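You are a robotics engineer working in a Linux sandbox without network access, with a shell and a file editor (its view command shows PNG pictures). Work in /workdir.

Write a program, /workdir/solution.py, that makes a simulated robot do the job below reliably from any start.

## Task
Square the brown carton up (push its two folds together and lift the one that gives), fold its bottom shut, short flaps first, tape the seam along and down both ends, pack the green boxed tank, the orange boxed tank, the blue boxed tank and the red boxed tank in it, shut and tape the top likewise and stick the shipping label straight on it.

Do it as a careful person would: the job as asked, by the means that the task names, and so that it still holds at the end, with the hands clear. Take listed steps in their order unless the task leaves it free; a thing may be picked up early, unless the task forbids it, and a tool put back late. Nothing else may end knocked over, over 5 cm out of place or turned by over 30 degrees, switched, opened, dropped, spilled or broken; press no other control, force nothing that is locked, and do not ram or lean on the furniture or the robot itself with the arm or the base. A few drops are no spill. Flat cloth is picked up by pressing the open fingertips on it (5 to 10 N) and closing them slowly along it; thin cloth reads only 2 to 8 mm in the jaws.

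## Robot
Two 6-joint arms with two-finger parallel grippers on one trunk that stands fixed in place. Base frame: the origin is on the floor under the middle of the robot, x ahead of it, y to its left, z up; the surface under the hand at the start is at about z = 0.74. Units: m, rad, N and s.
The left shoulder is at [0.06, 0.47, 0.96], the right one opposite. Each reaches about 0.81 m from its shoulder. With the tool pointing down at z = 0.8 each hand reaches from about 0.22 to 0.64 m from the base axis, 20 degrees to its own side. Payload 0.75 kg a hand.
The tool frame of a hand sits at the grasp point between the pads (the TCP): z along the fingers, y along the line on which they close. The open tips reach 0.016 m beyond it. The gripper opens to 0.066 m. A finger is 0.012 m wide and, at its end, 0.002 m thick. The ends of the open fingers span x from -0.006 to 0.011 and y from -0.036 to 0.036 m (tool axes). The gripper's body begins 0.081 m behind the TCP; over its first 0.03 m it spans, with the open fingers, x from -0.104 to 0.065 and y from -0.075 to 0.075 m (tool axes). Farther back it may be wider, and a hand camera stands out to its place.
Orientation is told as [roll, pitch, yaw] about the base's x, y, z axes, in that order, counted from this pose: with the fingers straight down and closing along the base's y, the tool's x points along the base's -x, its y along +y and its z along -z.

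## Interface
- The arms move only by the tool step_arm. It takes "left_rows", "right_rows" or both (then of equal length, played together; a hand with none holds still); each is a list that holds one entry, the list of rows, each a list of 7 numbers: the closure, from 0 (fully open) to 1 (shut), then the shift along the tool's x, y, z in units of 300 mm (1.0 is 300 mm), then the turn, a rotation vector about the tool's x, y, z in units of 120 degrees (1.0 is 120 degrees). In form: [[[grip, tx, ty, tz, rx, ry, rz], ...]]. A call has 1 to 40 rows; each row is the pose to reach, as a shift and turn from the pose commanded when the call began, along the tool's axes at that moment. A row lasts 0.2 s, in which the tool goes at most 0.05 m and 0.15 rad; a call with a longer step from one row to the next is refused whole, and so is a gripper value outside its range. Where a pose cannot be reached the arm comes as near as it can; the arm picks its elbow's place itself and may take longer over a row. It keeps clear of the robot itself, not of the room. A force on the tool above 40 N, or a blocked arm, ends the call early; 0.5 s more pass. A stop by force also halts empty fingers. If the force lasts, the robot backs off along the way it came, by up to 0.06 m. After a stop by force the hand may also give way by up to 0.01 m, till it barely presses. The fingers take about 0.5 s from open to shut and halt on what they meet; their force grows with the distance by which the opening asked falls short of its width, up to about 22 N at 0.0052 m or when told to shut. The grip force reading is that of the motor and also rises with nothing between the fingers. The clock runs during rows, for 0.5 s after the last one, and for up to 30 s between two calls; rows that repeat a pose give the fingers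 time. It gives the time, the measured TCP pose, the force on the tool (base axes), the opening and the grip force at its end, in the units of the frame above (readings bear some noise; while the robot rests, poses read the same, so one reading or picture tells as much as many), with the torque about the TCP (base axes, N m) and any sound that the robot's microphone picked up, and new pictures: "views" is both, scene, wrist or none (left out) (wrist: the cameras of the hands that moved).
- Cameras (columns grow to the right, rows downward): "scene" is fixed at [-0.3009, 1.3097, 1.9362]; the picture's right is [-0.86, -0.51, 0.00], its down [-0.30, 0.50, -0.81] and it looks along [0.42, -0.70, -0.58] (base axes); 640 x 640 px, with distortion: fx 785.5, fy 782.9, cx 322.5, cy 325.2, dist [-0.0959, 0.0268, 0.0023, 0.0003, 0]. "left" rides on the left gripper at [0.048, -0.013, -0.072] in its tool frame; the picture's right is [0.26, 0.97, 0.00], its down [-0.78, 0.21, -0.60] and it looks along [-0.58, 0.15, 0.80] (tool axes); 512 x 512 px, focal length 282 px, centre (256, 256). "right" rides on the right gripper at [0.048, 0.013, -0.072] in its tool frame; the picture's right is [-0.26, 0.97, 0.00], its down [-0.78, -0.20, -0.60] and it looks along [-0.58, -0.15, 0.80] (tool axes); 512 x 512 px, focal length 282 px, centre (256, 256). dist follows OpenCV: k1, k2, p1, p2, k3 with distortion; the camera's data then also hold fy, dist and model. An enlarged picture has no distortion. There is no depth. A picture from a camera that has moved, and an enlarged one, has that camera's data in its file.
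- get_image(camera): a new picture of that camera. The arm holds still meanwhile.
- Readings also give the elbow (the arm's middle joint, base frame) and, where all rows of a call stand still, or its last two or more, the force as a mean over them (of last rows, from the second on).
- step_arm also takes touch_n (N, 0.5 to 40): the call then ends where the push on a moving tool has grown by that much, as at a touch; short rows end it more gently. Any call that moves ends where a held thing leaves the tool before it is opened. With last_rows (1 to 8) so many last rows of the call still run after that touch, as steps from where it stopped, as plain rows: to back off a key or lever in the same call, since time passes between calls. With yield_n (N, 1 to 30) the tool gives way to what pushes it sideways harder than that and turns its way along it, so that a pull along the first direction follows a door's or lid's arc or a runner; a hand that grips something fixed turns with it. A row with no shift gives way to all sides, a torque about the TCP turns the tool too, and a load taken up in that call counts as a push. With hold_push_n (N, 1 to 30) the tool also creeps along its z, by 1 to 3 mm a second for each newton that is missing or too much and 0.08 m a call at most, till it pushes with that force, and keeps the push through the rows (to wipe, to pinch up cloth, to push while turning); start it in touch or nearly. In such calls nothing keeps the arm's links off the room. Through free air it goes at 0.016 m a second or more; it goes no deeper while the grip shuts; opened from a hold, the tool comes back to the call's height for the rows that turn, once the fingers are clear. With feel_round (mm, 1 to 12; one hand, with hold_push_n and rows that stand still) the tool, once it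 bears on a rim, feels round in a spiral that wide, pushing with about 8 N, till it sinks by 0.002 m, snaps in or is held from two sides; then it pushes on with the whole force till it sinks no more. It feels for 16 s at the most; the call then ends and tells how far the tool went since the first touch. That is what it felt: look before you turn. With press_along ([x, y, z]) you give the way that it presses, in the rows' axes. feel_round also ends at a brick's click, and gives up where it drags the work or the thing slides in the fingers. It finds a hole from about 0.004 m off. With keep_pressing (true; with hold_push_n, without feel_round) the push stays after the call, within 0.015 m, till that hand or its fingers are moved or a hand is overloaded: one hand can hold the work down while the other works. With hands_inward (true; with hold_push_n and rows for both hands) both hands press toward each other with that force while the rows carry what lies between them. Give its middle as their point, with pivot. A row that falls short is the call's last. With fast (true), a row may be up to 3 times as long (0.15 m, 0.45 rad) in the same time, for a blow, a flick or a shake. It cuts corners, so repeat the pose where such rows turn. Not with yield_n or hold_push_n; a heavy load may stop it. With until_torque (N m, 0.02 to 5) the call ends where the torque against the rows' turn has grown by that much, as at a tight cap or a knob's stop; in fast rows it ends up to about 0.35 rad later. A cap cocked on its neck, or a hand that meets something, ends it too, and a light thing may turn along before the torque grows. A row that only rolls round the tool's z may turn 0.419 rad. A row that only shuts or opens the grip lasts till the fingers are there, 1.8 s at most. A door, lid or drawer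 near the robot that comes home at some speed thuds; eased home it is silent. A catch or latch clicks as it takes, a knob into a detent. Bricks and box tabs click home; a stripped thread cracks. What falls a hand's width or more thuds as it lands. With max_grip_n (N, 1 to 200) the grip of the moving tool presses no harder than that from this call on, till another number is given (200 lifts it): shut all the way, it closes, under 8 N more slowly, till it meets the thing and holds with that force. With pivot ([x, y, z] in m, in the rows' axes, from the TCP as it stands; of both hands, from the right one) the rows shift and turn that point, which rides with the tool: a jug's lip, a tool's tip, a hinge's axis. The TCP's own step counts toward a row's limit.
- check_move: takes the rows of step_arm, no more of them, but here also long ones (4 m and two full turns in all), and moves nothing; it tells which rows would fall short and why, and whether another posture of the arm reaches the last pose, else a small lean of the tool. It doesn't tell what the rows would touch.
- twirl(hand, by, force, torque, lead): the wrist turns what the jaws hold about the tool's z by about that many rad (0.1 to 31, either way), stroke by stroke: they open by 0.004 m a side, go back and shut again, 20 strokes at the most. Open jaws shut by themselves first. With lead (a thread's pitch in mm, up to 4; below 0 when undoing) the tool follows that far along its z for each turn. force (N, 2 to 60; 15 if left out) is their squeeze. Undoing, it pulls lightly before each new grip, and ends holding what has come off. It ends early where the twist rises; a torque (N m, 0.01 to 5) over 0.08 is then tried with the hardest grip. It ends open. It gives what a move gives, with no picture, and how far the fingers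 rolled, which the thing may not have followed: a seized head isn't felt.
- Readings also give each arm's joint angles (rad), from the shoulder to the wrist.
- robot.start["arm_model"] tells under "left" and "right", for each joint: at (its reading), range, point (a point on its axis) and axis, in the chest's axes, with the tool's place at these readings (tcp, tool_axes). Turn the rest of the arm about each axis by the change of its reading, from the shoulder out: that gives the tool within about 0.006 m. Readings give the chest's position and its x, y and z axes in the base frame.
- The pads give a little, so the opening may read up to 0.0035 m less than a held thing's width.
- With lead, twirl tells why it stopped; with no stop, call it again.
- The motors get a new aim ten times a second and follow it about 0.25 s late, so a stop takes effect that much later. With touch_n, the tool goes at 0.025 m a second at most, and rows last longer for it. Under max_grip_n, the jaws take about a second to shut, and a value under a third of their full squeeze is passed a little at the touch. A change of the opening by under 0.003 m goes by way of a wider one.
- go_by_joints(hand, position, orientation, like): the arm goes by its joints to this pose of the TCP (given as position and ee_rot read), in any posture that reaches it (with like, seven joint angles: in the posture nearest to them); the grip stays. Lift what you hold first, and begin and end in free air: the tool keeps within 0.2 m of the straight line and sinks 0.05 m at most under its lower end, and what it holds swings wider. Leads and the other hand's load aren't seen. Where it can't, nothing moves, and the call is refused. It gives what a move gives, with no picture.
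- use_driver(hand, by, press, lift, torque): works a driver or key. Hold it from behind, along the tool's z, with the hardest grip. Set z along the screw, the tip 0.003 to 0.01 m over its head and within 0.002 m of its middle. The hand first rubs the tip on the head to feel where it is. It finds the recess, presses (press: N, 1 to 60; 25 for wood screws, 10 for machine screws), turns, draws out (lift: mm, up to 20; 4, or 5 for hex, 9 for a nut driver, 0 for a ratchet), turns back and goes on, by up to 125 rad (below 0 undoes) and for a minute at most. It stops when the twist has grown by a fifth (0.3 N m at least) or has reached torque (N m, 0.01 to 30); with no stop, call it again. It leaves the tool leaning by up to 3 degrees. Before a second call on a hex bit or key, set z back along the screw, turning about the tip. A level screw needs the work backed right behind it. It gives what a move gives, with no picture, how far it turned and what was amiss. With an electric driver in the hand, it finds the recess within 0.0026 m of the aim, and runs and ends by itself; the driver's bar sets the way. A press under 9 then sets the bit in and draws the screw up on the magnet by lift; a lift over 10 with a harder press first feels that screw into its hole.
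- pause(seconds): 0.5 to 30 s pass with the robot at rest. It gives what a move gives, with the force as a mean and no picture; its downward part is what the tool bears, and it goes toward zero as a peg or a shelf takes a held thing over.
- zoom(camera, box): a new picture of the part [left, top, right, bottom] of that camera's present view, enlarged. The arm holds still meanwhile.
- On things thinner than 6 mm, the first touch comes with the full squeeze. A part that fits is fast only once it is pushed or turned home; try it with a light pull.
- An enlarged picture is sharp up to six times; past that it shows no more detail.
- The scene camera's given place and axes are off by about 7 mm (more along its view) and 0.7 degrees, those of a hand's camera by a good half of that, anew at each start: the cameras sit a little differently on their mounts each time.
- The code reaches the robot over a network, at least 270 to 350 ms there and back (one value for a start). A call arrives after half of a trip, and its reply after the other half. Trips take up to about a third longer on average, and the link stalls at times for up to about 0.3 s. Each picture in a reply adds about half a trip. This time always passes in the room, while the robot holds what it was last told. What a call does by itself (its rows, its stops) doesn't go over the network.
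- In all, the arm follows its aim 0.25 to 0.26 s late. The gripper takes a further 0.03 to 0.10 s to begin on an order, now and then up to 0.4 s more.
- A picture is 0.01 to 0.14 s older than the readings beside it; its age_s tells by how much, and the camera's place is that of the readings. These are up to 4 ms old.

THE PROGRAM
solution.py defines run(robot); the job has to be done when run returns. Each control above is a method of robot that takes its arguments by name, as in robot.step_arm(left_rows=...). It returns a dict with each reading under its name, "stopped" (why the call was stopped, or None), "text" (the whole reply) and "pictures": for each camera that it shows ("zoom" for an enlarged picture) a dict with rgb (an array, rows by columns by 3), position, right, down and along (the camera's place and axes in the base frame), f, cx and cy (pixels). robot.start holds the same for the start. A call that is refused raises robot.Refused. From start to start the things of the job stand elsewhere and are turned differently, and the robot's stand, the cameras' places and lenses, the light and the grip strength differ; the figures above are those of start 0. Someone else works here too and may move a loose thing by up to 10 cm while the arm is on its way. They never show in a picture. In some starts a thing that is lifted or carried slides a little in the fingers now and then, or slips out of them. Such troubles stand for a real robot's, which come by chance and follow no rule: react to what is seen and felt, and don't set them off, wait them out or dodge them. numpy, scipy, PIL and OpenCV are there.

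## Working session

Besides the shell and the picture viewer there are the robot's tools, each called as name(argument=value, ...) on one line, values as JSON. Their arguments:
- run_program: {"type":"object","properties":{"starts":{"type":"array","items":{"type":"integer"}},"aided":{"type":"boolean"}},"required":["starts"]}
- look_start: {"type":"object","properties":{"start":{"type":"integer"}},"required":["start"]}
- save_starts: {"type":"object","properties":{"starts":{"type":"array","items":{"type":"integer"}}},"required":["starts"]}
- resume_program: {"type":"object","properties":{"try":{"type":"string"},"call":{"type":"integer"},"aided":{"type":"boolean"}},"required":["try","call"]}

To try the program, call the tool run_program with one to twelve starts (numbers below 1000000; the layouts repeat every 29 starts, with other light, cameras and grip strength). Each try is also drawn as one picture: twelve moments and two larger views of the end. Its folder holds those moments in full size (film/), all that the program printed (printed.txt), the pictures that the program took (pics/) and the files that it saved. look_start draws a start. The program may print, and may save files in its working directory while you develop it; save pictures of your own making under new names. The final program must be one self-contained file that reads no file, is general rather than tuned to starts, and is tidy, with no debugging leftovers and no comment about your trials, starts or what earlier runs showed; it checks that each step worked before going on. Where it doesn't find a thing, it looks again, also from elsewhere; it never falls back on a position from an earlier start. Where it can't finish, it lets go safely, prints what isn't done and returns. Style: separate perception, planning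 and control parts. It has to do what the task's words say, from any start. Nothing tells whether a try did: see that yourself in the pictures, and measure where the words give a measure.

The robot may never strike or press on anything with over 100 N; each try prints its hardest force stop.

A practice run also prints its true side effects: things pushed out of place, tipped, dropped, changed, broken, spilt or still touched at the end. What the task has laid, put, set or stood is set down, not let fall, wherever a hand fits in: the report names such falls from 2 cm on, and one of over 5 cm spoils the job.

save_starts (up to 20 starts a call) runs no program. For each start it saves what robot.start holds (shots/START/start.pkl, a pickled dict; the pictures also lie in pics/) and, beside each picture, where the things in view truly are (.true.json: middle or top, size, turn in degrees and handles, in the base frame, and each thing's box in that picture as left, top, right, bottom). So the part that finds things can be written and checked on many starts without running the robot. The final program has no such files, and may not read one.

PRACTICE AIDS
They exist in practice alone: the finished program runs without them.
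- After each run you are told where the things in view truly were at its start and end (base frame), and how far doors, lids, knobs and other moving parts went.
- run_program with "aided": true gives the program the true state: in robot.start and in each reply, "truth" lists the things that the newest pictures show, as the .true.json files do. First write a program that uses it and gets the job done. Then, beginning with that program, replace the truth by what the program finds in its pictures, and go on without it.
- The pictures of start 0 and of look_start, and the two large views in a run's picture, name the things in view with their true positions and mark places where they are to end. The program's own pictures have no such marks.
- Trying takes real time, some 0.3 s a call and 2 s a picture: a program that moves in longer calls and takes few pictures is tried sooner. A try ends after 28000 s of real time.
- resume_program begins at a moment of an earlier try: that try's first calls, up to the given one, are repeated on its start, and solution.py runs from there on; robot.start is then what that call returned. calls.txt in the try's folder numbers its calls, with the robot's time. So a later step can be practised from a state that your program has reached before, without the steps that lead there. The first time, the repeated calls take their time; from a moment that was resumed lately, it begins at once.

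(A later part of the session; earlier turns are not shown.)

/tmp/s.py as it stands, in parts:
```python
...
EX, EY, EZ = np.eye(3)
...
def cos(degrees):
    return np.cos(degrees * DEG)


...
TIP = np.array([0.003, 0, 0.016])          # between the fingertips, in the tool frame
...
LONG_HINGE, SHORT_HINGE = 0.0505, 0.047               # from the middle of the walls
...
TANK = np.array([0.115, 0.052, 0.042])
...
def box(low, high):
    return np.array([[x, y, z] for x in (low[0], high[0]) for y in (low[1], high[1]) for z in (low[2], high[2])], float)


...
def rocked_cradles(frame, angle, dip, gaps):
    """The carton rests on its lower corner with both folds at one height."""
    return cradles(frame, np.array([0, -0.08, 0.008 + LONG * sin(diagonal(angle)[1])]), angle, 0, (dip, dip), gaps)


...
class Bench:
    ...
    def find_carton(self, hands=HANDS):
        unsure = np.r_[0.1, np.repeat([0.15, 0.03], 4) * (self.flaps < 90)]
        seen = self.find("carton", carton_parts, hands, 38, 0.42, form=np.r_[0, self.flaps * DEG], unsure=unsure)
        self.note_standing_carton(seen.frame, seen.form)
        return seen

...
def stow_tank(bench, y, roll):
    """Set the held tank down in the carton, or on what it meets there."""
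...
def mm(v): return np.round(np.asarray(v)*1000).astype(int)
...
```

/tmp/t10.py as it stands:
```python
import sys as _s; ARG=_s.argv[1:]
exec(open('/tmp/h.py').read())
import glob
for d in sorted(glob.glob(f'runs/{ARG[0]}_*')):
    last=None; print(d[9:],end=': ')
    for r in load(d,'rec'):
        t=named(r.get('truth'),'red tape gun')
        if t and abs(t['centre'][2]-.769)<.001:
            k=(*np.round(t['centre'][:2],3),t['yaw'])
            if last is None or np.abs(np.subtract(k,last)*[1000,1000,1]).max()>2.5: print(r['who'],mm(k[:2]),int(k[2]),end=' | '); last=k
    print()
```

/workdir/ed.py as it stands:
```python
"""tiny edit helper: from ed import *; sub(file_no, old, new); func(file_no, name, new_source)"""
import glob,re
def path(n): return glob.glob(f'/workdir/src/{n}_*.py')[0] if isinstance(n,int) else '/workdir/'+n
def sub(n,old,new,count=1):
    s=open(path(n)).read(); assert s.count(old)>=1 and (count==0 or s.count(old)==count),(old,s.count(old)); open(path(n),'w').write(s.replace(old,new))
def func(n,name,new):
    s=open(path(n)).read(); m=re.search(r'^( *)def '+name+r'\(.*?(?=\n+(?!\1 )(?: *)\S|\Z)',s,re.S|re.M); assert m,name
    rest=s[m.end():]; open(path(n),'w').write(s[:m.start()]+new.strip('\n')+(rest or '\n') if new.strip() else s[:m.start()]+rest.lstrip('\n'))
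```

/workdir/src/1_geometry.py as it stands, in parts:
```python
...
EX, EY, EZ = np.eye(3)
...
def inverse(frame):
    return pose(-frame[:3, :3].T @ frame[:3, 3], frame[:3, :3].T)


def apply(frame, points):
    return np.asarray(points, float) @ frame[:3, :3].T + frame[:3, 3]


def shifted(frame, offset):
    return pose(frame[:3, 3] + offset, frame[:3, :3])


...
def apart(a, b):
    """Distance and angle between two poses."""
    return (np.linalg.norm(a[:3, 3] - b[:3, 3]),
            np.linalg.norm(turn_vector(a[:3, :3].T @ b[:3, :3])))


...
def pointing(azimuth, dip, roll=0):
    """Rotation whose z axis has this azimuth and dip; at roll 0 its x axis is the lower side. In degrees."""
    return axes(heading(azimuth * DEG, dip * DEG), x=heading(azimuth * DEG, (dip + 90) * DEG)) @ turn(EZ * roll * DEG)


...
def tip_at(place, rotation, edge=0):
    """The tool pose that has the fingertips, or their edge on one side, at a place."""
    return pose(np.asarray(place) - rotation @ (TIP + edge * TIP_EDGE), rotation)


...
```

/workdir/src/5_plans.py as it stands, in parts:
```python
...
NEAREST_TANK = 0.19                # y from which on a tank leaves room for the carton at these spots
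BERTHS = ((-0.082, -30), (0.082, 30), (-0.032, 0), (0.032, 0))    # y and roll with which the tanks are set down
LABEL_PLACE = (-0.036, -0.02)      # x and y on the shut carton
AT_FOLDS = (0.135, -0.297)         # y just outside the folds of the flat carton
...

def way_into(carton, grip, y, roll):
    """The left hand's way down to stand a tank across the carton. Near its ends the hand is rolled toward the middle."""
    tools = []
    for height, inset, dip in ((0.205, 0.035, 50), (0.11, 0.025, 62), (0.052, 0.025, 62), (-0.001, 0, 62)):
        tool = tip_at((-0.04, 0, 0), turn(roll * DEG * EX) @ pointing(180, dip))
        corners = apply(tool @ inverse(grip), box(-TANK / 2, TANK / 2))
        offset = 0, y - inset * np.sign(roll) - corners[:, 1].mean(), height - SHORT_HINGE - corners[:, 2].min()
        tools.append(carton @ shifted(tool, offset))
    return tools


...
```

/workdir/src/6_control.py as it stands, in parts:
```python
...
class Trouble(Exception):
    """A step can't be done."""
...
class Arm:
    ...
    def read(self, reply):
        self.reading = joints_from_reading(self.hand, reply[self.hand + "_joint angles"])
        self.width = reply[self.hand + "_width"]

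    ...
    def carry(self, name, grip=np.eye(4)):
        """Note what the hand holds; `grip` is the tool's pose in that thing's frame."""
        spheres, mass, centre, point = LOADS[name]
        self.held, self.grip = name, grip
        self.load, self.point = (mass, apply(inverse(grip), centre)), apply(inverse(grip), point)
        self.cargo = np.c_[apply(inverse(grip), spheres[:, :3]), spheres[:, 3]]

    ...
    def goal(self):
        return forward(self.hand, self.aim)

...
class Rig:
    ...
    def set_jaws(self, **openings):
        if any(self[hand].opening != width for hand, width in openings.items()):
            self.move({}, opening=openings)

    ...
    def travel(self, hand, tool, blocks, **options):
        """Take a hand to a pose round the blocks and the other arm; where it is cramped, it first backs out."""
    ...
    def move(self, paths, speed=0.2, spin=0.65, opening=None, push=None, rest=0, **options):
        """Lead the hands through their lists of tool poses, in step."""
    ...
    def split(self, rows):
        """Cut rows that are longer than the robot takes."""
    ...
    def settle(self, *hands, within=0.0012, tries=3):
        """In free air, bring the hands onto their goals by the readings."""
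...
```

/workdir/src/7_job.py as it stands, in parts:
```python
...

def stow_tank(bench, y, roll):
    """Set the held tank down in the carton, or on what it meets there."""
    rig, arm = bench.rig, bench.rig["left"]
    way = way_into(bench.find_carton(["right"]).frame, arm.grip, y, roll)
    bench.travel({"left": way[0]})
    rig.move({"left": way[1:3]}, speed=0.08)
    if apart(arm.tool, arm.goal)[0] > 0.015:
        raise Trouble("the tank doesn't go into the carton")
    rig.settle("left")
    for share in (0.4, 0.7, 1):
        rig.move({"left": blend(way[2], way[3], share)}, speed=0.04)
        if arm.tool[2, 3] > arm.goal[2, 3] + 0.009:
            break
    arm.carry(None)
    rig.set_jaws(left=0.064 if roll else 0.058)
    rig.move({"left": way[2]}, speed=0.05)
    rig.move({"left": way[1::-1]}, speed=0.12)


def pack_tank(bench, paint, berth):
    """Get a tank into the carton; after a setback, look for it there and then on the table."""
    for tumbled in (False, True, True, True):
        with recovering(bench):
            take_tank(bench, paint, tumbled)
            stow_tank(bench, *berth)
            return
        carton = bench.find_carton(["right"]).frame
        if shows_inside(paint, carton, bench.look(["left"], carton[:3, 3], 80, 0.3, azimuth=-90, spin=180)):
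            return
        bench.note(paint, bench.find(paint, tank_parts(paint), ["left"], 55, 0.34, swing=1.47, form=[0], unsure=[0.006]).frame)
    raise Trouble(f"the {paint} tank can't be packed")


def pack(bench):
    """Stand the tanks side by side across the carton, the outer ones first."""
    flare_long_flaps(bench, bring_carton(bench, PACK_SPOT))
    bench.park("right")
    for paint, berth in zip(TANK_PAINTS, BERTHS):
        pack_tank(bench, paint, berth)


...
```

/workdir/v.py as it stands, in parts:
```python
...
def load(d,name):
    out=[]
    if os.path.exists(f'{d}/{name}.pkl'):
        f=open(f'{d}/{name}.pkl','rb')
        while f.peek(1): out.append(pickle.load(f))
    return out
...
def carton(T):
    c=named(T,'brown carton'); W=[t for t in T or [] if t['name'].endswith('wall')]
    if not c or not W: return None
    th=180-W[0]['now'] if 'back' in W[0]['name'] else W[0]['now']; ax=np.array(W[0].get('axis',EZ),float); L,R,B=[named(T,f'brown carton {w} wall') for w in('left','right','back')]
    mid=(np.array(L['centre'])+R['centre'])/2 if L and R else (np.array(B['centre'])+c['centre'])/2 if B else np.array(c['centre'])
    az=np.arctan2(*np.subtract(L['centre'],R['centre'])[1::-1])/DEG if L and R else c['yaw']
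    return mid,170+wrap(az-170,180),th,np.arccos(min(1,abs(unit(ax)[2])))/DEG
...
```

```bash
cd /workdir; head -30 src/1_geometry.py; cat > /tmp/e1.py <<'EOF'
from ed import *
sub(5,'''BERTHS = ((-0.082, -30), (0.082, 30), (-0.032, 0), (0.032, 0))    # y and roll with which the tanks are set down
''','''BERTHS = ([-0.036], [0.034, -0.036, 0.036], [-0.03, 0.036, -0.036], [0.03])    # each tank's way along the carton's floor
''')
func(5,'way_into','''def in_carton(carton, grip, y, height, dip=62):
    """The left hand holding a tank across the carton, so high over its floor."""
    tool = tip_at((-0.04, y, 0), pointing(180, dip))
    lowest = apply(tool @ inverse(grip), box(-TANK / 2, TANK / 2))[:, 2].min()
    return carton @ shifted(tool, (height - SHORT_HINGE - lowest) * EZ)
''')
func(7,'stow_tank','''def stow_tank(bench, berth):
    """Lower the held tank into the carton, shove the one before aside with it and set it down; or set it on what it meets."""
    rig, arm, y = bench.rig, bench.rig["left"], berth[0]
    at = partial(in_carton, bench.find_carton(["right"]).frame, arm.grip)
    bench.travel({"left": at(y, 0.205, 50)})
    rig.move({"left": [at(y, 0.11), at(y, 0.052)]}, speed=0.08)
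    if apart(arm.tool, arm.goal)[0] > 0.015:
        raise Trouble("the tank doesn't go into the carton")
    rig.settle("left")
    for y, height in [(y, 0.03), *product(berth, [0.012]), (berth[-1], -0.001)]:
        rig.move({"left": at(y, height)}, speed=0.04)
        if arm.tool[2, 3] > arm.goal[2, 3] + 0.009:
            break
    arm.carry(None)
    rig.set_jaws(left=0.058)
    rig.move({"left": at(y, 0.052)}, speed=0.05)
    rig.move({"left": [at(y, 0.11), at(y, 0.205, 50)]}, speed=0.12)
''')
sub(7,'stow_tank(bench, *berth)','stow_tank(bench, berth)')
sub(7,'"""Stand the tanks side by side across the carton, the outer ones first."""','"""Stand the tanks side by side across the carton."""')
EOF
PYTHONPATH=. python3 /tmp/e1.py; ./lint.py; ./v.py calls 061:36 'stand_up' ctw | cut -c1-200 | head -24;  ./v.py calls 061:35 'stand_up' ctw | cut -c1-200 | head -10
```

```text
import re
from contextlib import contextmanager, suppress
from itertools import product

import cv2
import numpy as np
from scipy.optimize import least_squares
from scipy.spatial.distance import cdist
from scipy.spatial.transform import Rotation

# ======================================================================
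# Geometry
# ======================================================================

EX, EY, EZ = np.eye(3)
DEG = np.pi / 180


def unit(v):
    v = np.asarray(v, float)
    return v / np.linalg.norm(v)


def turn(vector):
    """Rotation matrix of a rotation vector."""
    return cv2.Rodrigues(np.asarray(vector, float))[0]


def turn_vector(matrix):
    return Rotation.from_matrix(matrix).as_rotvec()
unused: set()
search unused {'merit'}
stow_tank UNDEFINED {'partial'}
2096 lines; longest 149 ; over 140: 4
# 36
78 228 C430,-26,784 az88 th29.6 t90 L1,109,61 w66.1 R1,-238,125 w66.1  
79 229 C430,-26,784 az88 th29.6 t90 L0,109,26 w66.1 R0,-238,90 w66.1  
80 230 C430,-26,784 az88 th29.6 t90 L-1,109,18 w66.1 R0,-239,79 w66.1  
81 231 C434,-20,787 az89 th31.1 t90 L3,108,19 w65.0 R6,-222,87 w66.1  
86 233 C432,26,799 az88 th38.9 t90 L-5,39,167 w66.1 R-5,-192,139 w66.1  
87 237 C430,24,782 az87 th28.4 t90 L-33,-1,132 w66.1 R-51,-192,133 w66.1  
88 240 C430,24,782 az87 th28.4 t90 L-35,-15,131 w66.1 R-46,-175,131 w66.1  
89 242 C430,24,782 az87 th28.4 t90 L-68,65,128 w66.1 R-8,-258,130 w66.1  
148 228 C421,-17,774 az89 th22.6 t90 L2,109,55 w66.1 R-1,-248,107 w66.1  
149 229 C421,-17,774 az89 th22.6 t90 L2,108,24 w66.1 R-2,-249,74 w66.1  
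150 230 C421,-17,774 az89 th22.6 t90 L2,108,18 w66.1 R-1,-248,64 w66.1  
151 231 C424,-7,782 az90 th28.2 t90 L-1,102,19 w65.5 R4,-224,76 w66.1  
154 233 C426,-24,861 az89 th77.2 t90 L5,73,135 w40.6 R3,-225,126 w39.8 stopped in row 2 (right hand): the held thing left 
157 233 C422,-24,881 az89 th96.2 t90 L3,48,165 w65.8 R0,-198,140 w65.8  
158 237 C380,-55,871 az236 th128.1 t0 L-17,-8,132 w65.8 R-37,-208,134 w66.1  
159 240 C388,-54,871 az235 th135.0 t0 L-7,-12,129 w65.2 R-30,-196,133 w66.1  
160 242 C382,-68,871 az252 th93.1 t0 L-53,55,128 w65.8 R1,-274,130 w65.8  
# 35
103 228 C418,-11,774 az88 th21.9 t90 L-2,109,54 w66.0 R0,-248,106 w66.0  
104 229 C418,-11,774 az88 th21.9 t90 L-3,109,20 w66.0 R-1,-249,71 w66.0  
105 230 C418,-11,774 az88 th21.9 t90 L-3,108,18 w65.5 R-2,-248,60 w66.0  
106 231 C422,1,782 az88 th28.3 t90 L0,105,21 w65.8 R3,-224,75 w66.0  
111 233 C420,-19,882 az88 th97.9 t90 L2,47,166 w66.0 R1,-199,141 w66.0  
112 237 C406,-55,871 az234 th132.4 t0 L14,-17,134 w65.9 R-6,-212,132 w66.0  
113 240 C417,-54,871 az235 th135.0 t0 L22,-15,129 w65.6 R5,-203,131 w66.0  
114 242 C410,-65,871 az253 th94.9 t0 L-27,46,130 w66.0 R37,-276,131 w66.0  
```

```bash
cd /workdir; PYTHONPATH=. python3 -c "
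from ed import *
sub(1,'from itertools import product','from functools import partial\nfrom itertools import product')"; ./lint.py; for r in 059 060 061; do ./v.py calls $r 'stand_up' ctw | cut -c1-90 | awk '/^#/{printf \"\";s=$2;n=0;next} {n++; if(n>=3&&n<=4) printf \"%s %s | \", s, $0; if(n==4) print \"\"}' 2>/dev/null; done; ./v.py calls 061:36 80-87 actwf | cut -c1-220; ./v.py calls 061:35 105-111 actwf | cut -c1-220; cat /tmp/h.py; ls runs/061_start36 runs/061_start36/film
```

```text
unused: set()
search unused {'merit'}
2097 lines; longest 149 ; over 140: 4
# 36
80 230 C430,-26,784 az88 th29.6 t90 L-1,109,18 w66.1 F-7,4,8 R0,-239,79 w66.1 F0,1,2  
81 231 C434,-20,787 az89 th31.1 t90 L3,108,19 w65.0 F-6,13,11 R6,-222,87 w66.1 F-6,-16,0  
82 233 C430,-12,784 az88 th30.1 t90 L-5,71,103 w66.1 F0,0,-3 R-7,-225,93 w59.9 F-1,0,1  
83 233 C431,-1,794 az88 th37.4 t90 L-7,57,130 w50.1 F0,-1,1 R-5,-221,115 w40.0 F1,1,1  
84 233 C432,5,797 az88 th38.5 t90 L-7,58,138 w40.0 F1,-1,2 R-5,-217,123 w40.0 F-1,-1,2  
85 233 C432,15,799 az88 th38.6 t90 L-4,49,152 w52.1 F0,-1,-4 R-5,-204,132 w52.1 F0,-1,-4  
86 233 C432,26,799 az88 th38.9 t90 L-5,39,167 w66.1 F-1,0,-4 R-5,-192,139 w66.1 F-1,0,-4  
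87 237 C430,24,782 az87 th28.4 t90 L-33,-1,132 w66.1 F-2,3,4 R-51,-192,133 w66.1 F-3,-2,2  
# 35
105 230 C418,-11,774 az88 th21.9 t90 L-3,108,18 w65.5 F-10,6,18 R-2,-248,60 w66.0 F0,0,2  
106 231 C422,1,782 az88 th28.3 t90 L0,105,21 w65.8 F2,5,3 R3,-224,75 w66.0 F-5,-10,2  
107 233 C420,-16,825 az87 th50.5 t90 L1,81,102 w66.0 F1,4,-3 R-2,-232,91 w60.8 F4,0,-2  
108 233 C424,-18,852 az87 th70.8 t90 L7,76,130 w50.3 F1,11,5 R2,-228,118 w41.0 F2,-7,5  
109 233 C424,-18,864 az87 th79.4 t90 L6,74,136 w40.3 F1,7,3 R1,-223,125 w40.4 F0,-5,4  
110 233 C421,-18,876 az87 th92.3 t90 L3,57,152 w52.4 F0,5,-3 R2,-209,138 w51.4 F-2,-4,-1  
111 233 C420,-19,882 az88 th97.9 t90 L2,47,166 w66.0 F0,4,-4 R1,-199,141 w66.0 F-1,-5,-2  
import sys; sys.argv=['v']; exec(open('/workdir/v.py').read().split("if __name__")[0])
runs/061_start36:
calls.txt
cams.pkl
felt.txt
film
film.png
log.txt
marks.pkl
meta.pkl
pics
printed.txt
rec.pkl
seen.pkl
solution.py

runs/061_start36/film:
00_0s.png
01_37s.png
02_73s.png
03_118s.png
04_223s.png
05_332s.png
06_414s.png
07_575s.png
08_797s.png
09_986s.png
10_1152s.png
11_1337s.png
```

```bash
cd /workdir; cat v.py | head -90; cat exp/harness.py
```

```text
#!/usr/bin/env python3
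"""v.py log RUN | calls RUN [regex] [cols] | seen RUN [regex] | fits RUN regex [size] | pics RUN regex [size] | shots RUN [regex] [size]; regex also 'a-b' for call numbers"""
import sys,os; sys.path.insert(0,'/workdir/exp')
from recs import *
os.chdir('/workdir')
def load(d,name):
    out=[]
    if os.path.exists(f'{d}/{name}.pkl'):
        f=open(f'{d}/{name}.pkl','rb')
        while f.peek(1): out.append(pickle.load(f))
    return out
def mm(v): return ','.join(str(int(round(x*1000))) for x in np.ravel(v))
def dg(v): return ','.join(str(int(round(x/DEG))) for x in np.ravel(v))
def pic(m):
    a=FakeArm(m['h']); a.reading,a.width=m['reading'],m['width']; vars(a).update(m['cal']); p=Picture(dict(m,rgb=cv2.imdecode(m['png'],1)),a,m['beside']); p.meta=m; return p
def named(T,n): return next((t for t in T or [] if t['name']==n),None)
def carton(T):
    c=named(T,'brown carton'); W=[t for t in T or [] if t['name'].endswith('wall')]
    if not c or not W: return None
    th=180-W[0]['now'] if 'back' in W[0]['name'] else W[0]['now']; ax=np.array(W[0].get('axis',EZ),float); L,R,B=[named(T,f'brown carton {w} wall') for w in('left','right','back')]
    mid=(np.array(L['centre'])+R['centre'])/2 if L and R else (np.array(B['centre'])+c['centre'])/2 if B else np.array(c['centre'])
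    az=np.arctan2(*np.subtract(L['centre'],R['centre'])[1::-1])/DEG if L and R else c['yaw']
    return mid,170+wrap(az-170,180),th,np.arccos(min(1,abs(unit(ax)[2])))/DEG
def flaps(T,e): return ','.join(f"{t['now']:.0f}" if (t:=named(T,f'brown carton {w} {e} flap')) else '_' for w in('left','right','front','back'))
def tool(r,h): return forward(h,joints_from_reading(h,r[h+'_joint angles'])+r['zero'][h])
def true_roller(r):
    T=r['truth']; t=named(T,'red tape gun'); c=carton(T); G=tool(r,'right')@inverse(r['grip']); W=[named(T,'brown carton'+w) for w in('',' back wall')]
    if not(t and c and all(W)): return None
    mid=(np.array(W[0]['centre'])+W[1]['centre'])/2; az=yaw_of(r['carton'])/DEG+90; az+=wrap(W[0]['yaw']-az,180); N=spot((*mid[:2],az),mid[2]+OUTSIDE[2])
    a,b=G[:3,:3]@unit([.0935,.018,0]),unit(np.subtract(t['centre'],t['handles'][0])); w=np.cross(a,b)
    return apply(inverse(N),t['centre']+turn(w)@G[:3,:3]@ROLLER),w@G[:3,:3]/DEG
def pick(rx,x):
    if re.fullmatch(r'[\d,-]+',rx): return any(int(p.split('-')[0])<=x['n']<=int(p.split('-')[-1]) for p in rx.split(','))
    return re.match(rx,x['who'])
if __name__=='__main__':
  cmd,run,*A=sys.argv[1:]; rx=A[0] if A else ''; ims=[]
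  for d in sorted(glob.glob(f"runs/{run.replace(':','_start')}"+'*'*(':' not in run))):
    tag=d.split('start')[-1]; label=lambda im,t:cv2.putText(np.ascontiguousarray(im),f'{tag}:{t}',(4,im.shape[0]//18),0,im.shape[0]/520,(255,255,0),2)
    if cmd=='log': print(tag,*[l.strip().replace('STEP ','S').replace(' call ','@') for l in open(d+'/log.txt')],sep=' | ')
    if cmd=='calls':
        cols=A[1] if len(A)>1 else 'ct'; R=load(d,'rec')
        for r,nx in zip(R,R[1:]): r['truth']=nx.get('truth') if nx['call']=='zoom' else r.get('truth')
        R=[r for r in R if 'left_width' in r and pick(rx,r)]; print('#',tag)
        for r,nx in zip(R,R[1:]+[{}]):
            if nx.get('who')==r['who'] and 'a' not in cols and not r['stopped'] and not r.get('heard'): continue
            T=r.get('truth'); c=carton(T); o=[r['n'],r['who'].split(':')[-1]]; C=r['carton'] if r['carton'] is not None else np.eye(4)
            if 'c' in cols and c: o+=[f'C{mm(c[0])} az{c[1]:.0f} th{c[2]:.1f} t{c[3]:.0f}']
            if 'k' in cols and c: N=inverse(spot((*c[0][:2],c[1]),c[0][2])); o+=[f"K{mm(p)}/{wrap(t['yaw']-c[1]-90,180):.0f}" for t in T if t['name']=='boxed tank' and np.linalg.norm((p:=apply(N,t['centre']))[:2])<.15]
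            if 'b' in cols: o+=[flaps(T,'bottom')]
            if 'u' in cols: o+=[flaps(T,'top')]
            for h in HANDS:
                if 't' in cols or h[0] in cols: o+=[h[0].upper()+mm(apply(inverse(C)@tool(r,h),TIP))]+[f"w{r[h+'_width']*1000:.1f}"]*('w' in cols)+['F'+mm(np.array(r[h+'_ft_force'])@C[:3,:3]/1000)]*('f' in cols)
            if 'g' in cols and r.get('grip') is not None: o+=['G'+mm(apply(inverse(C)@tool(r,'right')@inverse(r['grip']),ROLLER)-OUTSIDE*EZ),f"w{r['right_width']*1000:.1f}"]+(['T'+mm(t[0]),f'd{t[1][2]:.0f}'] if (t:=true_roller(r)) else [])
            print(*o,(r['stopped'] or '')[:50],r.get('heard') or '')
    if cmd in('seen','fits'):
        M={m['n']:m for m in load(d,'meta')}
        for s in load(d,'seen'):
            s['n']=s['ns'][-1] if s['ns'] else 0
            if not(pick(rx,s) or re.match(rx,s['name'])) or not s['ns']: continue
            T=[t for n in s['ns'] for t in M[n]['truth'] or []]; F=s['frame']; c=carton(T); t=None
            if s['name']=='carton_parts': tr=c and f'{mm(c[0])} az{c[1]:.0f} th{c[2]:.0f} b{flaps(T,"bottom")} u{flaps(T,"top")}'
            else:
                t=min([t for t in T if t['name']==dict(lyi='brown carton',tan='boxed tank',gun='red tape gun',lab='shipping label').get(s['name'][:3])],key=lambda t:np.linalg.norm(t['centre']-F[:3,3]),default=None); tr=t and f"d{mm(F[:3,3]-t['centre'])} {wrap(yaw_of(F)/DEG-t['yaw'],90):.0f}"
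            print(tag,s['n'],s['name'][:5],f"{s['support']:.2f}/{s['count']}",mm(F[:3,3]),dg(yaw_of(F)+np.pi/2*(t is None)),dg(s['form']),'| true',tr)
            if cmd=='fits': ims+=[label(draw(pic(M[n]),s['parts'],F),n) for n in s['ns']]
    if cmd=='pics': ims+=[label(cv2.imdecode(m['png'],1),m['n']) for m in load(d,'meta') if pick(rx,m)]
    if cmd=='shots': ims+=[label(m['rgb'],m['n']) for m in load(d,'cams') if pick(rx,m)]
  if ims: size=int(A[1]) if len(A)>1 else 300; sheet(ims,int(A[2]) if len(A)>2 else min(len(ims),1300//size),size); print(len(ims),'pictures')

# ---------------- development harness ----------------
import pickle,time,traceback,sys
np.set_printoptions(precision=4,suppress=True,linewidth=200)
LOG=open('log.txt','w'); META=open('meta.pkl','wb'); MARKS=open('marks.pkl','wb'); SEEN=open('seen.pkl','wb'); CAMS=open('cams.pkl','wb')
def log(*a): print(re.sub(' +',' ',' '.join(map(str,a))).replace('[ ','['),file=LOG,flush=True)
def mm(v): return np.round(np.asarray(v)*1000).astype(int)
def caller():
    f=sys._getframe(1)
    while f and not(JOBLINE<f.f_lineno<ENDLINE and f.f_code.co_name not in('travel','look','park','roll','lead','press','<listcomp>')): f=f.f_back
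    return f'{f.f_code.co_name}:{f.f_lineno-JOBLINE}' if f else '?'
class Rec:
    def __init__(s,robot,n=0): s._r=robot; s.start=robot.start; s.Refused=robot.Refused; s.n=n; s.f=open('rec.pkl','wb'); s.bench=None; s.last=robot.start; s.busy=False
    def __getattr__(s,name):
        def call(**k):
            s.n+=1; r=s.last=getattr(s._r,name)(**k); who=caller()
            d={a:b for a,b in r.items() if a!='pictures'}; d.update(n=s.n,call=name,args=k,wall=time.time(),who=who,zero={h:a.zero for h,a in s.bench.rig.arms.items()},carton=s.bench.places.get('carton'),grip=s.bench.rig['right'].grip)
            pickle.dump(d,s.f); s.f.flush()
            if name=='step_arm' and SHOTS and re.match(SHOTS,who) and 'LOCAL' not in globals():
                im=s.zoom(camera='scene',box=[235,225,475,465])['pictures']['zoom']['rgb']; pickle.dump(dict(n=s.n-1,who=who,rgb=cv2.resize(im,(400,400),interpolation=cv2.INTER_AREA)),CAMS); CAMS.flush()
            return r
        return call
_picture=Rig.picture
def picture(s,h):
    p=_picture(s,h); a=s[h]; p.n=s.robot.n
    pickle.dump(dict(n=p.n,who=caller(),h=h,reading=a.reading,width=a.width,beside=p.beside,truth=s.robot.last.get('truth'),f=p.focal,cx=p.centre[0]+.5,cy=p.centre[1]+.5,png=cv2.imencode('.png',p.raw)[1],cal=dict(zero=a.zero,mount=a.mount,gain=a.gain)),META); META.flush(); return p
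Rig.picture=picture
_let_go=let_go
def let_go(b): e=sys.exc_info()[1]; log('SETBACK',b.rig.robot.n,str(e)[:70],*[f'{f.name}:{f.lineno-JOBLINE}' for f in traceback.extract_tb(e.__traceback__) if JOBLINE<f.lineno<ENDLINE][1:]); _let_go(b)
_pressing=Arm.pressing; FELT=open('felt.txt','w')
def pressing(s,d):
    r=_pressing(s,d); print(caller().split(':')[-1],f'{r[0]:.1f}',*mm((apply(s.goal,s.point)-apply(s.tool,s.point))@d),sep=',',file=FELT,flush=True); return r
Arm.pressing=pressing
_locate=locate
def locate(model,near,pictures,*a,**k):
    s=_locate(model,near,pictures,*a,**k)
    pickle.dump(dict(who=caller(),ns=[p.n for p in pictures],name=model.__qualname__.split('.')[0],parts=model(s.form),near=near,frame=s.frame,form=s.form,support=s.support,count=s.count,args={a:b for a,b in k.items() if a!='context'}),SEEN); SEEN.flush(); return s
def run(robot):
    st=pickle.loads(RESUME) if RESUME else None
    rec=Rec(robot,st['n'] if st else 0); bench=rec.bench=Bench(rec); first=0
    if st:
        first=st['step']; vars(bench).update(st['bench'])
        for h,a in bench.rig.arms.items():
            vars(a).update(st['arms'][h])
            if st.get('mid'): a.read(robot.start); a.aim=a.q; a.unsure=True; a.command=forward(h,a.reading)
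    for k in range(first,LAST+2):
        m=dict(n=rec.n,step=k,bench={a:b for a,b in vars(bench).items() if a!='rig'},arms={h:vars(a) for h,a in bench.rig.arms.items()})
        if 'LOCAL' in globals(): m['sim']=robot.save()
        pickle.dump(m,MARKS); MARKS.flush(); log('STEP',k,'call',rec.n,*['edge',mm(bench.edge)]*(k==1))
        if k>LAST or k>=len(STEPS): break
        try: STEPS[k][1](bench)
        except Exception as e:
            tb=e.__traceback__
            while tb.tb_next: tb=tb.tb_next
            V=tb.tb_frame.f_locals
            if 'after' in V: log('q',(V['q']/DEG).round(),(V['after']/DEG).round(),mm(V['spare']))
            log('FAIL',rec.n,repr(e)[:200],*[f'{f.name}:{f.lineno-JOBLINE*(f.lineno>JOBLINE)}' for f in traceback.extract_tb(e.__traceback__)[1:]]); break
```

```bash
cd /workdir; cat > /tmp/a7.py <<'EOF'
import sys; runs=sys.argv[1:]
exec(open('/tmp/h.py').read())
for run in runs:
  for d in sorted(glob.glob(f'runs/{run}*')):
    R=[r for r in load(d,'rec') if 'left_width' in r and r['who'].startswith('stand_up')]
    if not R: continue
    ln=[int(r['who'].split(':')[1]) for r in R]; l0=ln[0]
    for i in range(len(R)-1):
        if ln[i]==l0+2 and ln[i+1]==l0+3:
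            o=[d[5:]]; C=R[i]['carton']; c0=carton(R[i].get('truth'))
            if not c0: continue
            for r in R[i:i+3]:
                c=carton(r['truth']); T=inverse(C)@tool(r,'left'); w=r['left_width']
                tips=sorted([apply(T,TIP+s*w/2*EY) for s in(-1,1)],key=lambda p:-p[1])
                dm=C[:3,:3].T@(c[0]-c0[0]); fold=.128+dm[1]+.08*(cos(c[2])-cos(c0[2]))
                o+=[f'th{c[2]:.0f} fold{fold*1000:.0f} out{mm(tips[0][1:])} in{mm(tips[1][1:])} F{mm(np.array(r["left_ft_force"])[1:]/1000)} |']
            print(*o)
EOF
python3 /tmp/a7.py 059 060 061
```

```text
059_start10 th22 fold128 out138,1 in80,33 F7,11 | th29 fold131 out129,3 in73,38 F2,1 | th49 fold99 out106,76 in55,118 F4,-4 |
059_start12 th22 fold128 out129,11 in73,44 F0,16 | th31 fold136 out126,13 in71,49 F0,6 | th29 fold142 out95,81 in45,124 F-1,-3 |
059_start14 th20 fold128 out129,5 in73,35 F-3,12 | th29 fold132 out128,5 in72,40 F2,3 | th49 fold101 out108,78 in57,120 F5,-4 |
059_start15 th21 fold128 out137,0 in79,31 F7,11 | th28 fold132 out128,2 in72,36 F1,0 | th51 fold100 out105,80 in55,122 F4,-4 |
059_start18 th22 fold128 out138,2 in80,34 F7,12 | th28 fold132 out129,4 in73,38 F2,1 | th49 fold99 out106,77 in55,119 F4,-3 |
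059_start3 th22 fold128 out136,0 in78,32 F5,12 | th28 fold134 out129,2 in73,37 F3,1 | th51 fold99 out105,80 in54,122 F6,-3 |
059_start4 th22 fold128 out137,1 in80,34 F9,15 | th28 fold132 out129,3 in74,38 F1,0 | th50 fold100 out107,78 in56,120 F3,-4 |
060_start0 th22 fold128 out138,1 in81,34 F7,13 | th29 fold134 out130,4 in74,38 F3,2 | th50 fold101 out106,77 in55,119 F5,-4 |
060_start12 th22 fold128 out137,2 in79,34 F6,12 | th28 fold136 out131,3 in75,38 F2,0 | th50 fold101 out106,78 in55,120 F4,-4 |
060_start13 th22 fold128 out135,0 in79,33 F6,11 | th28 fold134 out130,2 in75,37 F3,2 | th50 fold100 out107,79 in57,121 F5,-2 |
060_start14 th22 fold128 out137,3 in80,35 F9,15 | th29 fold133 out131,4 in75,39 F3,1 | th50 fold101 out107,79 in56,121 F5,-5 |
060_start16 th22 fold128 out137,1 in80,34 F8,16 | th28 fold135 out132,3 in76,38 F4,1 | th51 fold99 out106,79 in55,121 F4,-3 |
060_start17 th23 fold128 out136,1 in79,35 F6,13 | th28 fold137 out132,3 in76,38 F4,2 | th50 fold103 out107,79 in56,121 F5,-3 |
060_start3 th21 fold128 out132,1 in75,32 F-1,9 | th28 fold133 out129,1 in73,36 F2,2 | th50 fold100 out105,80 in55,122 F4,-4 |
060_start4 th22 fold128 out136,0 in79,32 F4,8 | th28 fold133 out127,1 in72,36 F2,1 | th50 fold102 out106,76 in55,118 F5,-4 |
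061_start18 th23 fold128 out136,2 in79,35 F10,16 | th29 fold133 out130,3 in74,38 F2,1 | th49 fold99 out106,79 in55,121 F5,-3 |
061_start32 th20 fold128 out132,2 in75,33 F-2,10 | th28 fold133 out128,1 in73,36 F0,2 | th50 fold98 out104,80 in53,122 F5,-3 |
061_start34 th22 fold128 out138,0 in80,32 F10,20 | th29 fold134 out130,3 in74,38 F3,1 | th50 fold100 out107,77 in56,119 F6,-3 |
061_start35 th22 fold128 out137,1 in80,34 F7,18 | th28 fold136 out132,4 in77,39 F5,3 | th50 fold100 out107,81 in56,123 F4,-3 |
061_start36 th30 fold128 out137,0 in81,36 F4,8 | th31 fold133 out135,2 in80,37 F13,11 | th30 fold142 out96,82 in46,124 F0,-3 |
061_start36 th23 fold128 out137,1 in79,34 F5,10 | th28 fold135 out130,2 in75,37 F3,0 | th50 fold101 out105,79 in54,122 F4,-3 |
061_start37 th22 fold128 out135,1 in78,34 F6,9 | th27 fold136 out132,3 in76,38 F3,1 | th50 fold101 out108,78 in57,120 F5,-3 |
061_start39 th22 fold128 out136,1 in79,34 F7,11 | th28 fold132 out129,3 in74,38 F3,2 | th50 fold99 out107,78 in56,119 F4,-3 |
061_start40 th22 fold128 out137,2 in80,34 F8,15 | th28 fold130 out127,3 in71,38 F1,0 | th50 fold98 out105,78 in54,120 F4,-3 |
```

```bash
cd /workdir; cat > /tmp/a8.py <<'EOF'
import sys; runs=sys.argv[1:]
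exec(open('/tmp/h.py').read())
print([mm(np.subtract(*[apply(t,TIP) for t in rocked_cradles(np.eye(4),o,d,g).values()])[1]) for o,d,*g in ((50, 50, 0.066, 0.06), (68, 25, 0.05, 0.04), (76, 15, 0.04, 0.04), (84, 15, 0.052, 0.052), (92, 15, 0.066, 0.066))])
for run in runs:
  for d in sorted(glob.glob(f'runs/{run}*')):
    R=[r for r in load(d,'rec') if 'left_width' in r and r['who'].startswith('stand_up')]
    if not R: continue
    ln=[int(r['who'].split(':')[1]) for r in R]; l0=ln[0]
    print(d[5:],*[mm((apply(tool(r,'left'),TIP)-apply(tool(r,'right'),TIP))@r['carton'][:3,1])+'*'*bool(r['stopped']) for r,l in zip(R,ln) if l==l0+5])
EOF
python3 /tmp/a8.py 059 060 061; ./v.py calls 061:36 'lift_fold' actw | cut -c1-120;  ./v.py calls 061:35 'lift_fold' actw | cut -c1-120
```

```text
['310', '292', '287', '265', '243']
059_start10 313 308 302* 299 271 250
059_start12 294 275 270 250 229
059_start14 313 308 304* 299 272 254
059_start15 309 304 294 268 246
059_start18 312 327* 318 301* 298 271 247
059_start3 309 302 294 267 244
059_start4 311 307 298 268 248
060_start0 311 303 298* 298 274 251
060_start12 310 304 297 267 245
060_start13 313 305 302* 297 270 247
060_start14 314 308 297 272 248
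060_start16 311 307 305* 299 268 244
060_start17 312 308 304* 301 268 246
060_start3 311 303 296 267 244
060_start4 311 305 296 267 245
061_start18 311 305 302* 297 265 245
061_start32 310 302 294 265 244
061_start34 313 308 299 270 248
061_start35 313 305 297 266 247
061_start36 296 278 274 253 231 310 303 298* 297 270 246
061_start37 312 304 301* 297 271 252
061_start39 313 307 300* 299 272 251
061_start40 310 305 296 270 246
# 36
67 213 C429,-6,778 az89 th24.9 t90 L12,135,2 w66.1 R18,-270,63 w66.1  
68 215 C429,28,823 az89 th78.2 t90 L12,117,3 w66.1 R18,-183,152 w66.1  
69 218 C430,-26,784 az88 th29.7 t90 L16,113,4 w66.1 R10,-310,65 w66.1  
70 220 C430,-26,784 az88 th29.6 t90 L12,118,62 w66.1 R12,-308,105 w66.1  
137 213 C425,9,782 az89 th27.5 t90 L11,140,3 w66.1 R17,-262,68 w66.1  
138 215 C422,41,825 az89 th78.1 t90 L9,120,3 w66.1 R14,-178,155 w66.1  
139 218 C421,-17,774 az89 th22.6 t90 L10,118,3 w66.1 R10,-303,70 w66.1  
140 220 C421,-17,774 az89 th22.6 t90 L9,123,62 w66.1 R11,-303,111 w66.1  
# 35
60 220 C419,22,746 az90 th2.0 t90 L2,126,64 w66.0 R1,-262,56 w66.0  
92 213 C420,14,778 az88 th25.2 t90 L14,144,3 w66.0 R15,-263,63 w66.0  
93 215 C420,48,825 az88 th79.2 t90 L14,125,7 w66.0 R13,-176,153 w66.0  
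94 218 C418,-11,774 az88 th22.0 t90 L15,122,6 w66.0 R13,-302,67 w66.0  
95 220 C418,-11,774 az88 th21.9 t90 L14,124,65 w66.0 R14,-303,107 w66.0  
```

```bash
cd /workdir; sed -n 58,72p runs/061_start36/calls.txt | cut -c1-150; sed -n 134,141p runs/061_start36/calls.txt | cut -c1-150; ./v.py calls 061:36 50-67 actwf | cut -c1-150; python3 /tmp/t10.py 061 | cut -c1-330; ./v.py pics 061:36 70-77 420
```

```text
58 127.7 s step_arm
59 128.7 s step_arm
60 130.3 s step_arm
61 131.3 s step_arm
62 132.8 s step_arm
63 134.6 s step_arm
64 139.9 s step_arm
65 151.6 s step_arm
66 158.0 s step_arm
67 190.0 s step_arm
68 223.1 s step_arm
69 253.8 s step_arm
70 255.0 s step_arm
71 256.1 s go_by_joints
72 261.2 s step_arm
134 392.0 s step_arm
135 395.3 s step_arm
136 398.9 s step_arm
137 400.7 s step_arm
138 403.8 s step_arm
139 406.6 s step_arm
140 407.8 s step_arm
141 408.9 s go_by_joints
# 36
52 193 C414,-18,746 az90 th2.0 t90 L2,104,50 w66.1 F-4,2,1 R-125,-244,246 w66.1 F2,3,0  
53 193 C414,-18,746 az90 th2.0 t90 L1,104,49 w66.1 F-5,3,1 R0,-274,50 w66.1 F-4,-2,1  
54 194 C414,-18,746 az90 th2.0 t90 L-3,139,3 w66.1 F1,-1,2 R-1,-299,7 w65.8 F0,2,5  
55 195 C414,-18,746 az90 th2.0 t90 L1,139,5 w66.1 F-4,3,2 R2,-300,6 w65.5 F-6,-2,5  
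56 195 C414,-18,746 az90 th2.0 t90 L2,139,5 w66.1 F-3,2,1 R0,-304,6 w66.1 F3,3,-1  
57 195 C414,-18,746 az90 th2.0 t90 L-1,141,3 w66.1 F4,-2,-4 R1,-303,5 w65.5 F-5,-2,5  
58 196 C414,-18,746 az90 th2.0 t90 L-2,142,1 w65.2 F-7,4,17 R2,-301,2 w66.1 F-5,-2,16  
59 198 C414,-18,746 az90 th2.0 t90 L0,141,1 w66.1 F-2,2,2 R3,-302,2 w66.1 F1,3,-2  
60 199 C414,-18,746 az90 th2.0 t90 L0,141,1 w66.1 F-3,0,1 R6,-298,2 w65.0 F-9,-10,11  
61 200 C414,-13,747 az89 th2.0 t90 L-3,135,2 w66.1 F-1,7,1 R5,-285,1 w65.8 F-2,-14,8  
62 201 C414,-12,754 az89 th2.0 t90 L-3,135,2 w66.1 F-2,9,1 R5,-285,16 w65.8 F3,-9,-3  
63 204 C419,-10,757 az90 th2.0 t90 L0,137,1 w66.1 F-6,18,2 R10,-282,21 w66.1 F-4,-20,1  
64 204 C423,-9,756 az90 th8.9 t90 L5,137,2 w66.1 F-7,23,1 R15,-281,21 w66.1 F-5,-24,4  
65 204 C428,-9,755 az89 th8.0 t90 L10,138,1 w66.1 F-8,31,8 R19,-281,18 w66.1 F-7,-31,4  
66 204 C424,-10,754 az89 th7.6 t90 L8,138,2 w65.8 F6,10,4 R12,-281,17 w65.8 F6,-11,-2  
67 213 C429,-6,778 az89 th24.9 t90 L12,135,2 w66.1 F-2,13,-1 R18,-270,63 w66.1 F0,-12,-1  
start18: survey:102 453,-442 -5 | take_gun:360 455,-443 -10 | put_gun_back:376 456,-448 -11 | take_gun:360 457,-451 -16 | put_gun_back:373 456,-447 -12 | 
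start30: survey:105 583,-360 -3 | 
start31: survey:105 613,-293 -6 | 
start32: survey:102 517,-274 -3 | put_gun_back:373 516,-277 -4 | 
start34: survey:105 509,-311 -3 | put_gun_back:375 509,-308 -4 | put_gun_back:376 510,-311 -4 | 
start35: survey:102 509,-316 2 | take_gun:360 510,-315 -1 | put_gun_back:376 510,-317 -4 | 
start36: survey:105 459,-316 2 | push_folds:194 460,-319 1 | push_folds:195 462,-325 1 | push_folds:196 463,-328 0 | put_gun_back:376 464,-320 -3 | put_gun_back:373 468,-323 0 | 
start37: survey:105 654,-337 12 | take_gun:360 656,-335 9 | put_gun_back:375 657,-341 6 | 
start38: survey:102 459,-316 2 | 
start39: survey:102 428,-480 3 | put_gun_back:376 435,-495 -16 | take_gun:360 436,-497 -21 | put_gun_back:376 432,-493 -16 | 
start40: survey:105 459,-366 2 | push_folds:194 459,-369 1 | push_folds:195 462,-377 0 | push_folds:199 464,-383 2 | put_gun_back:376 461,-372 -2 | 
start45: survey:105 492,-287 1 | 
2 pictures
```

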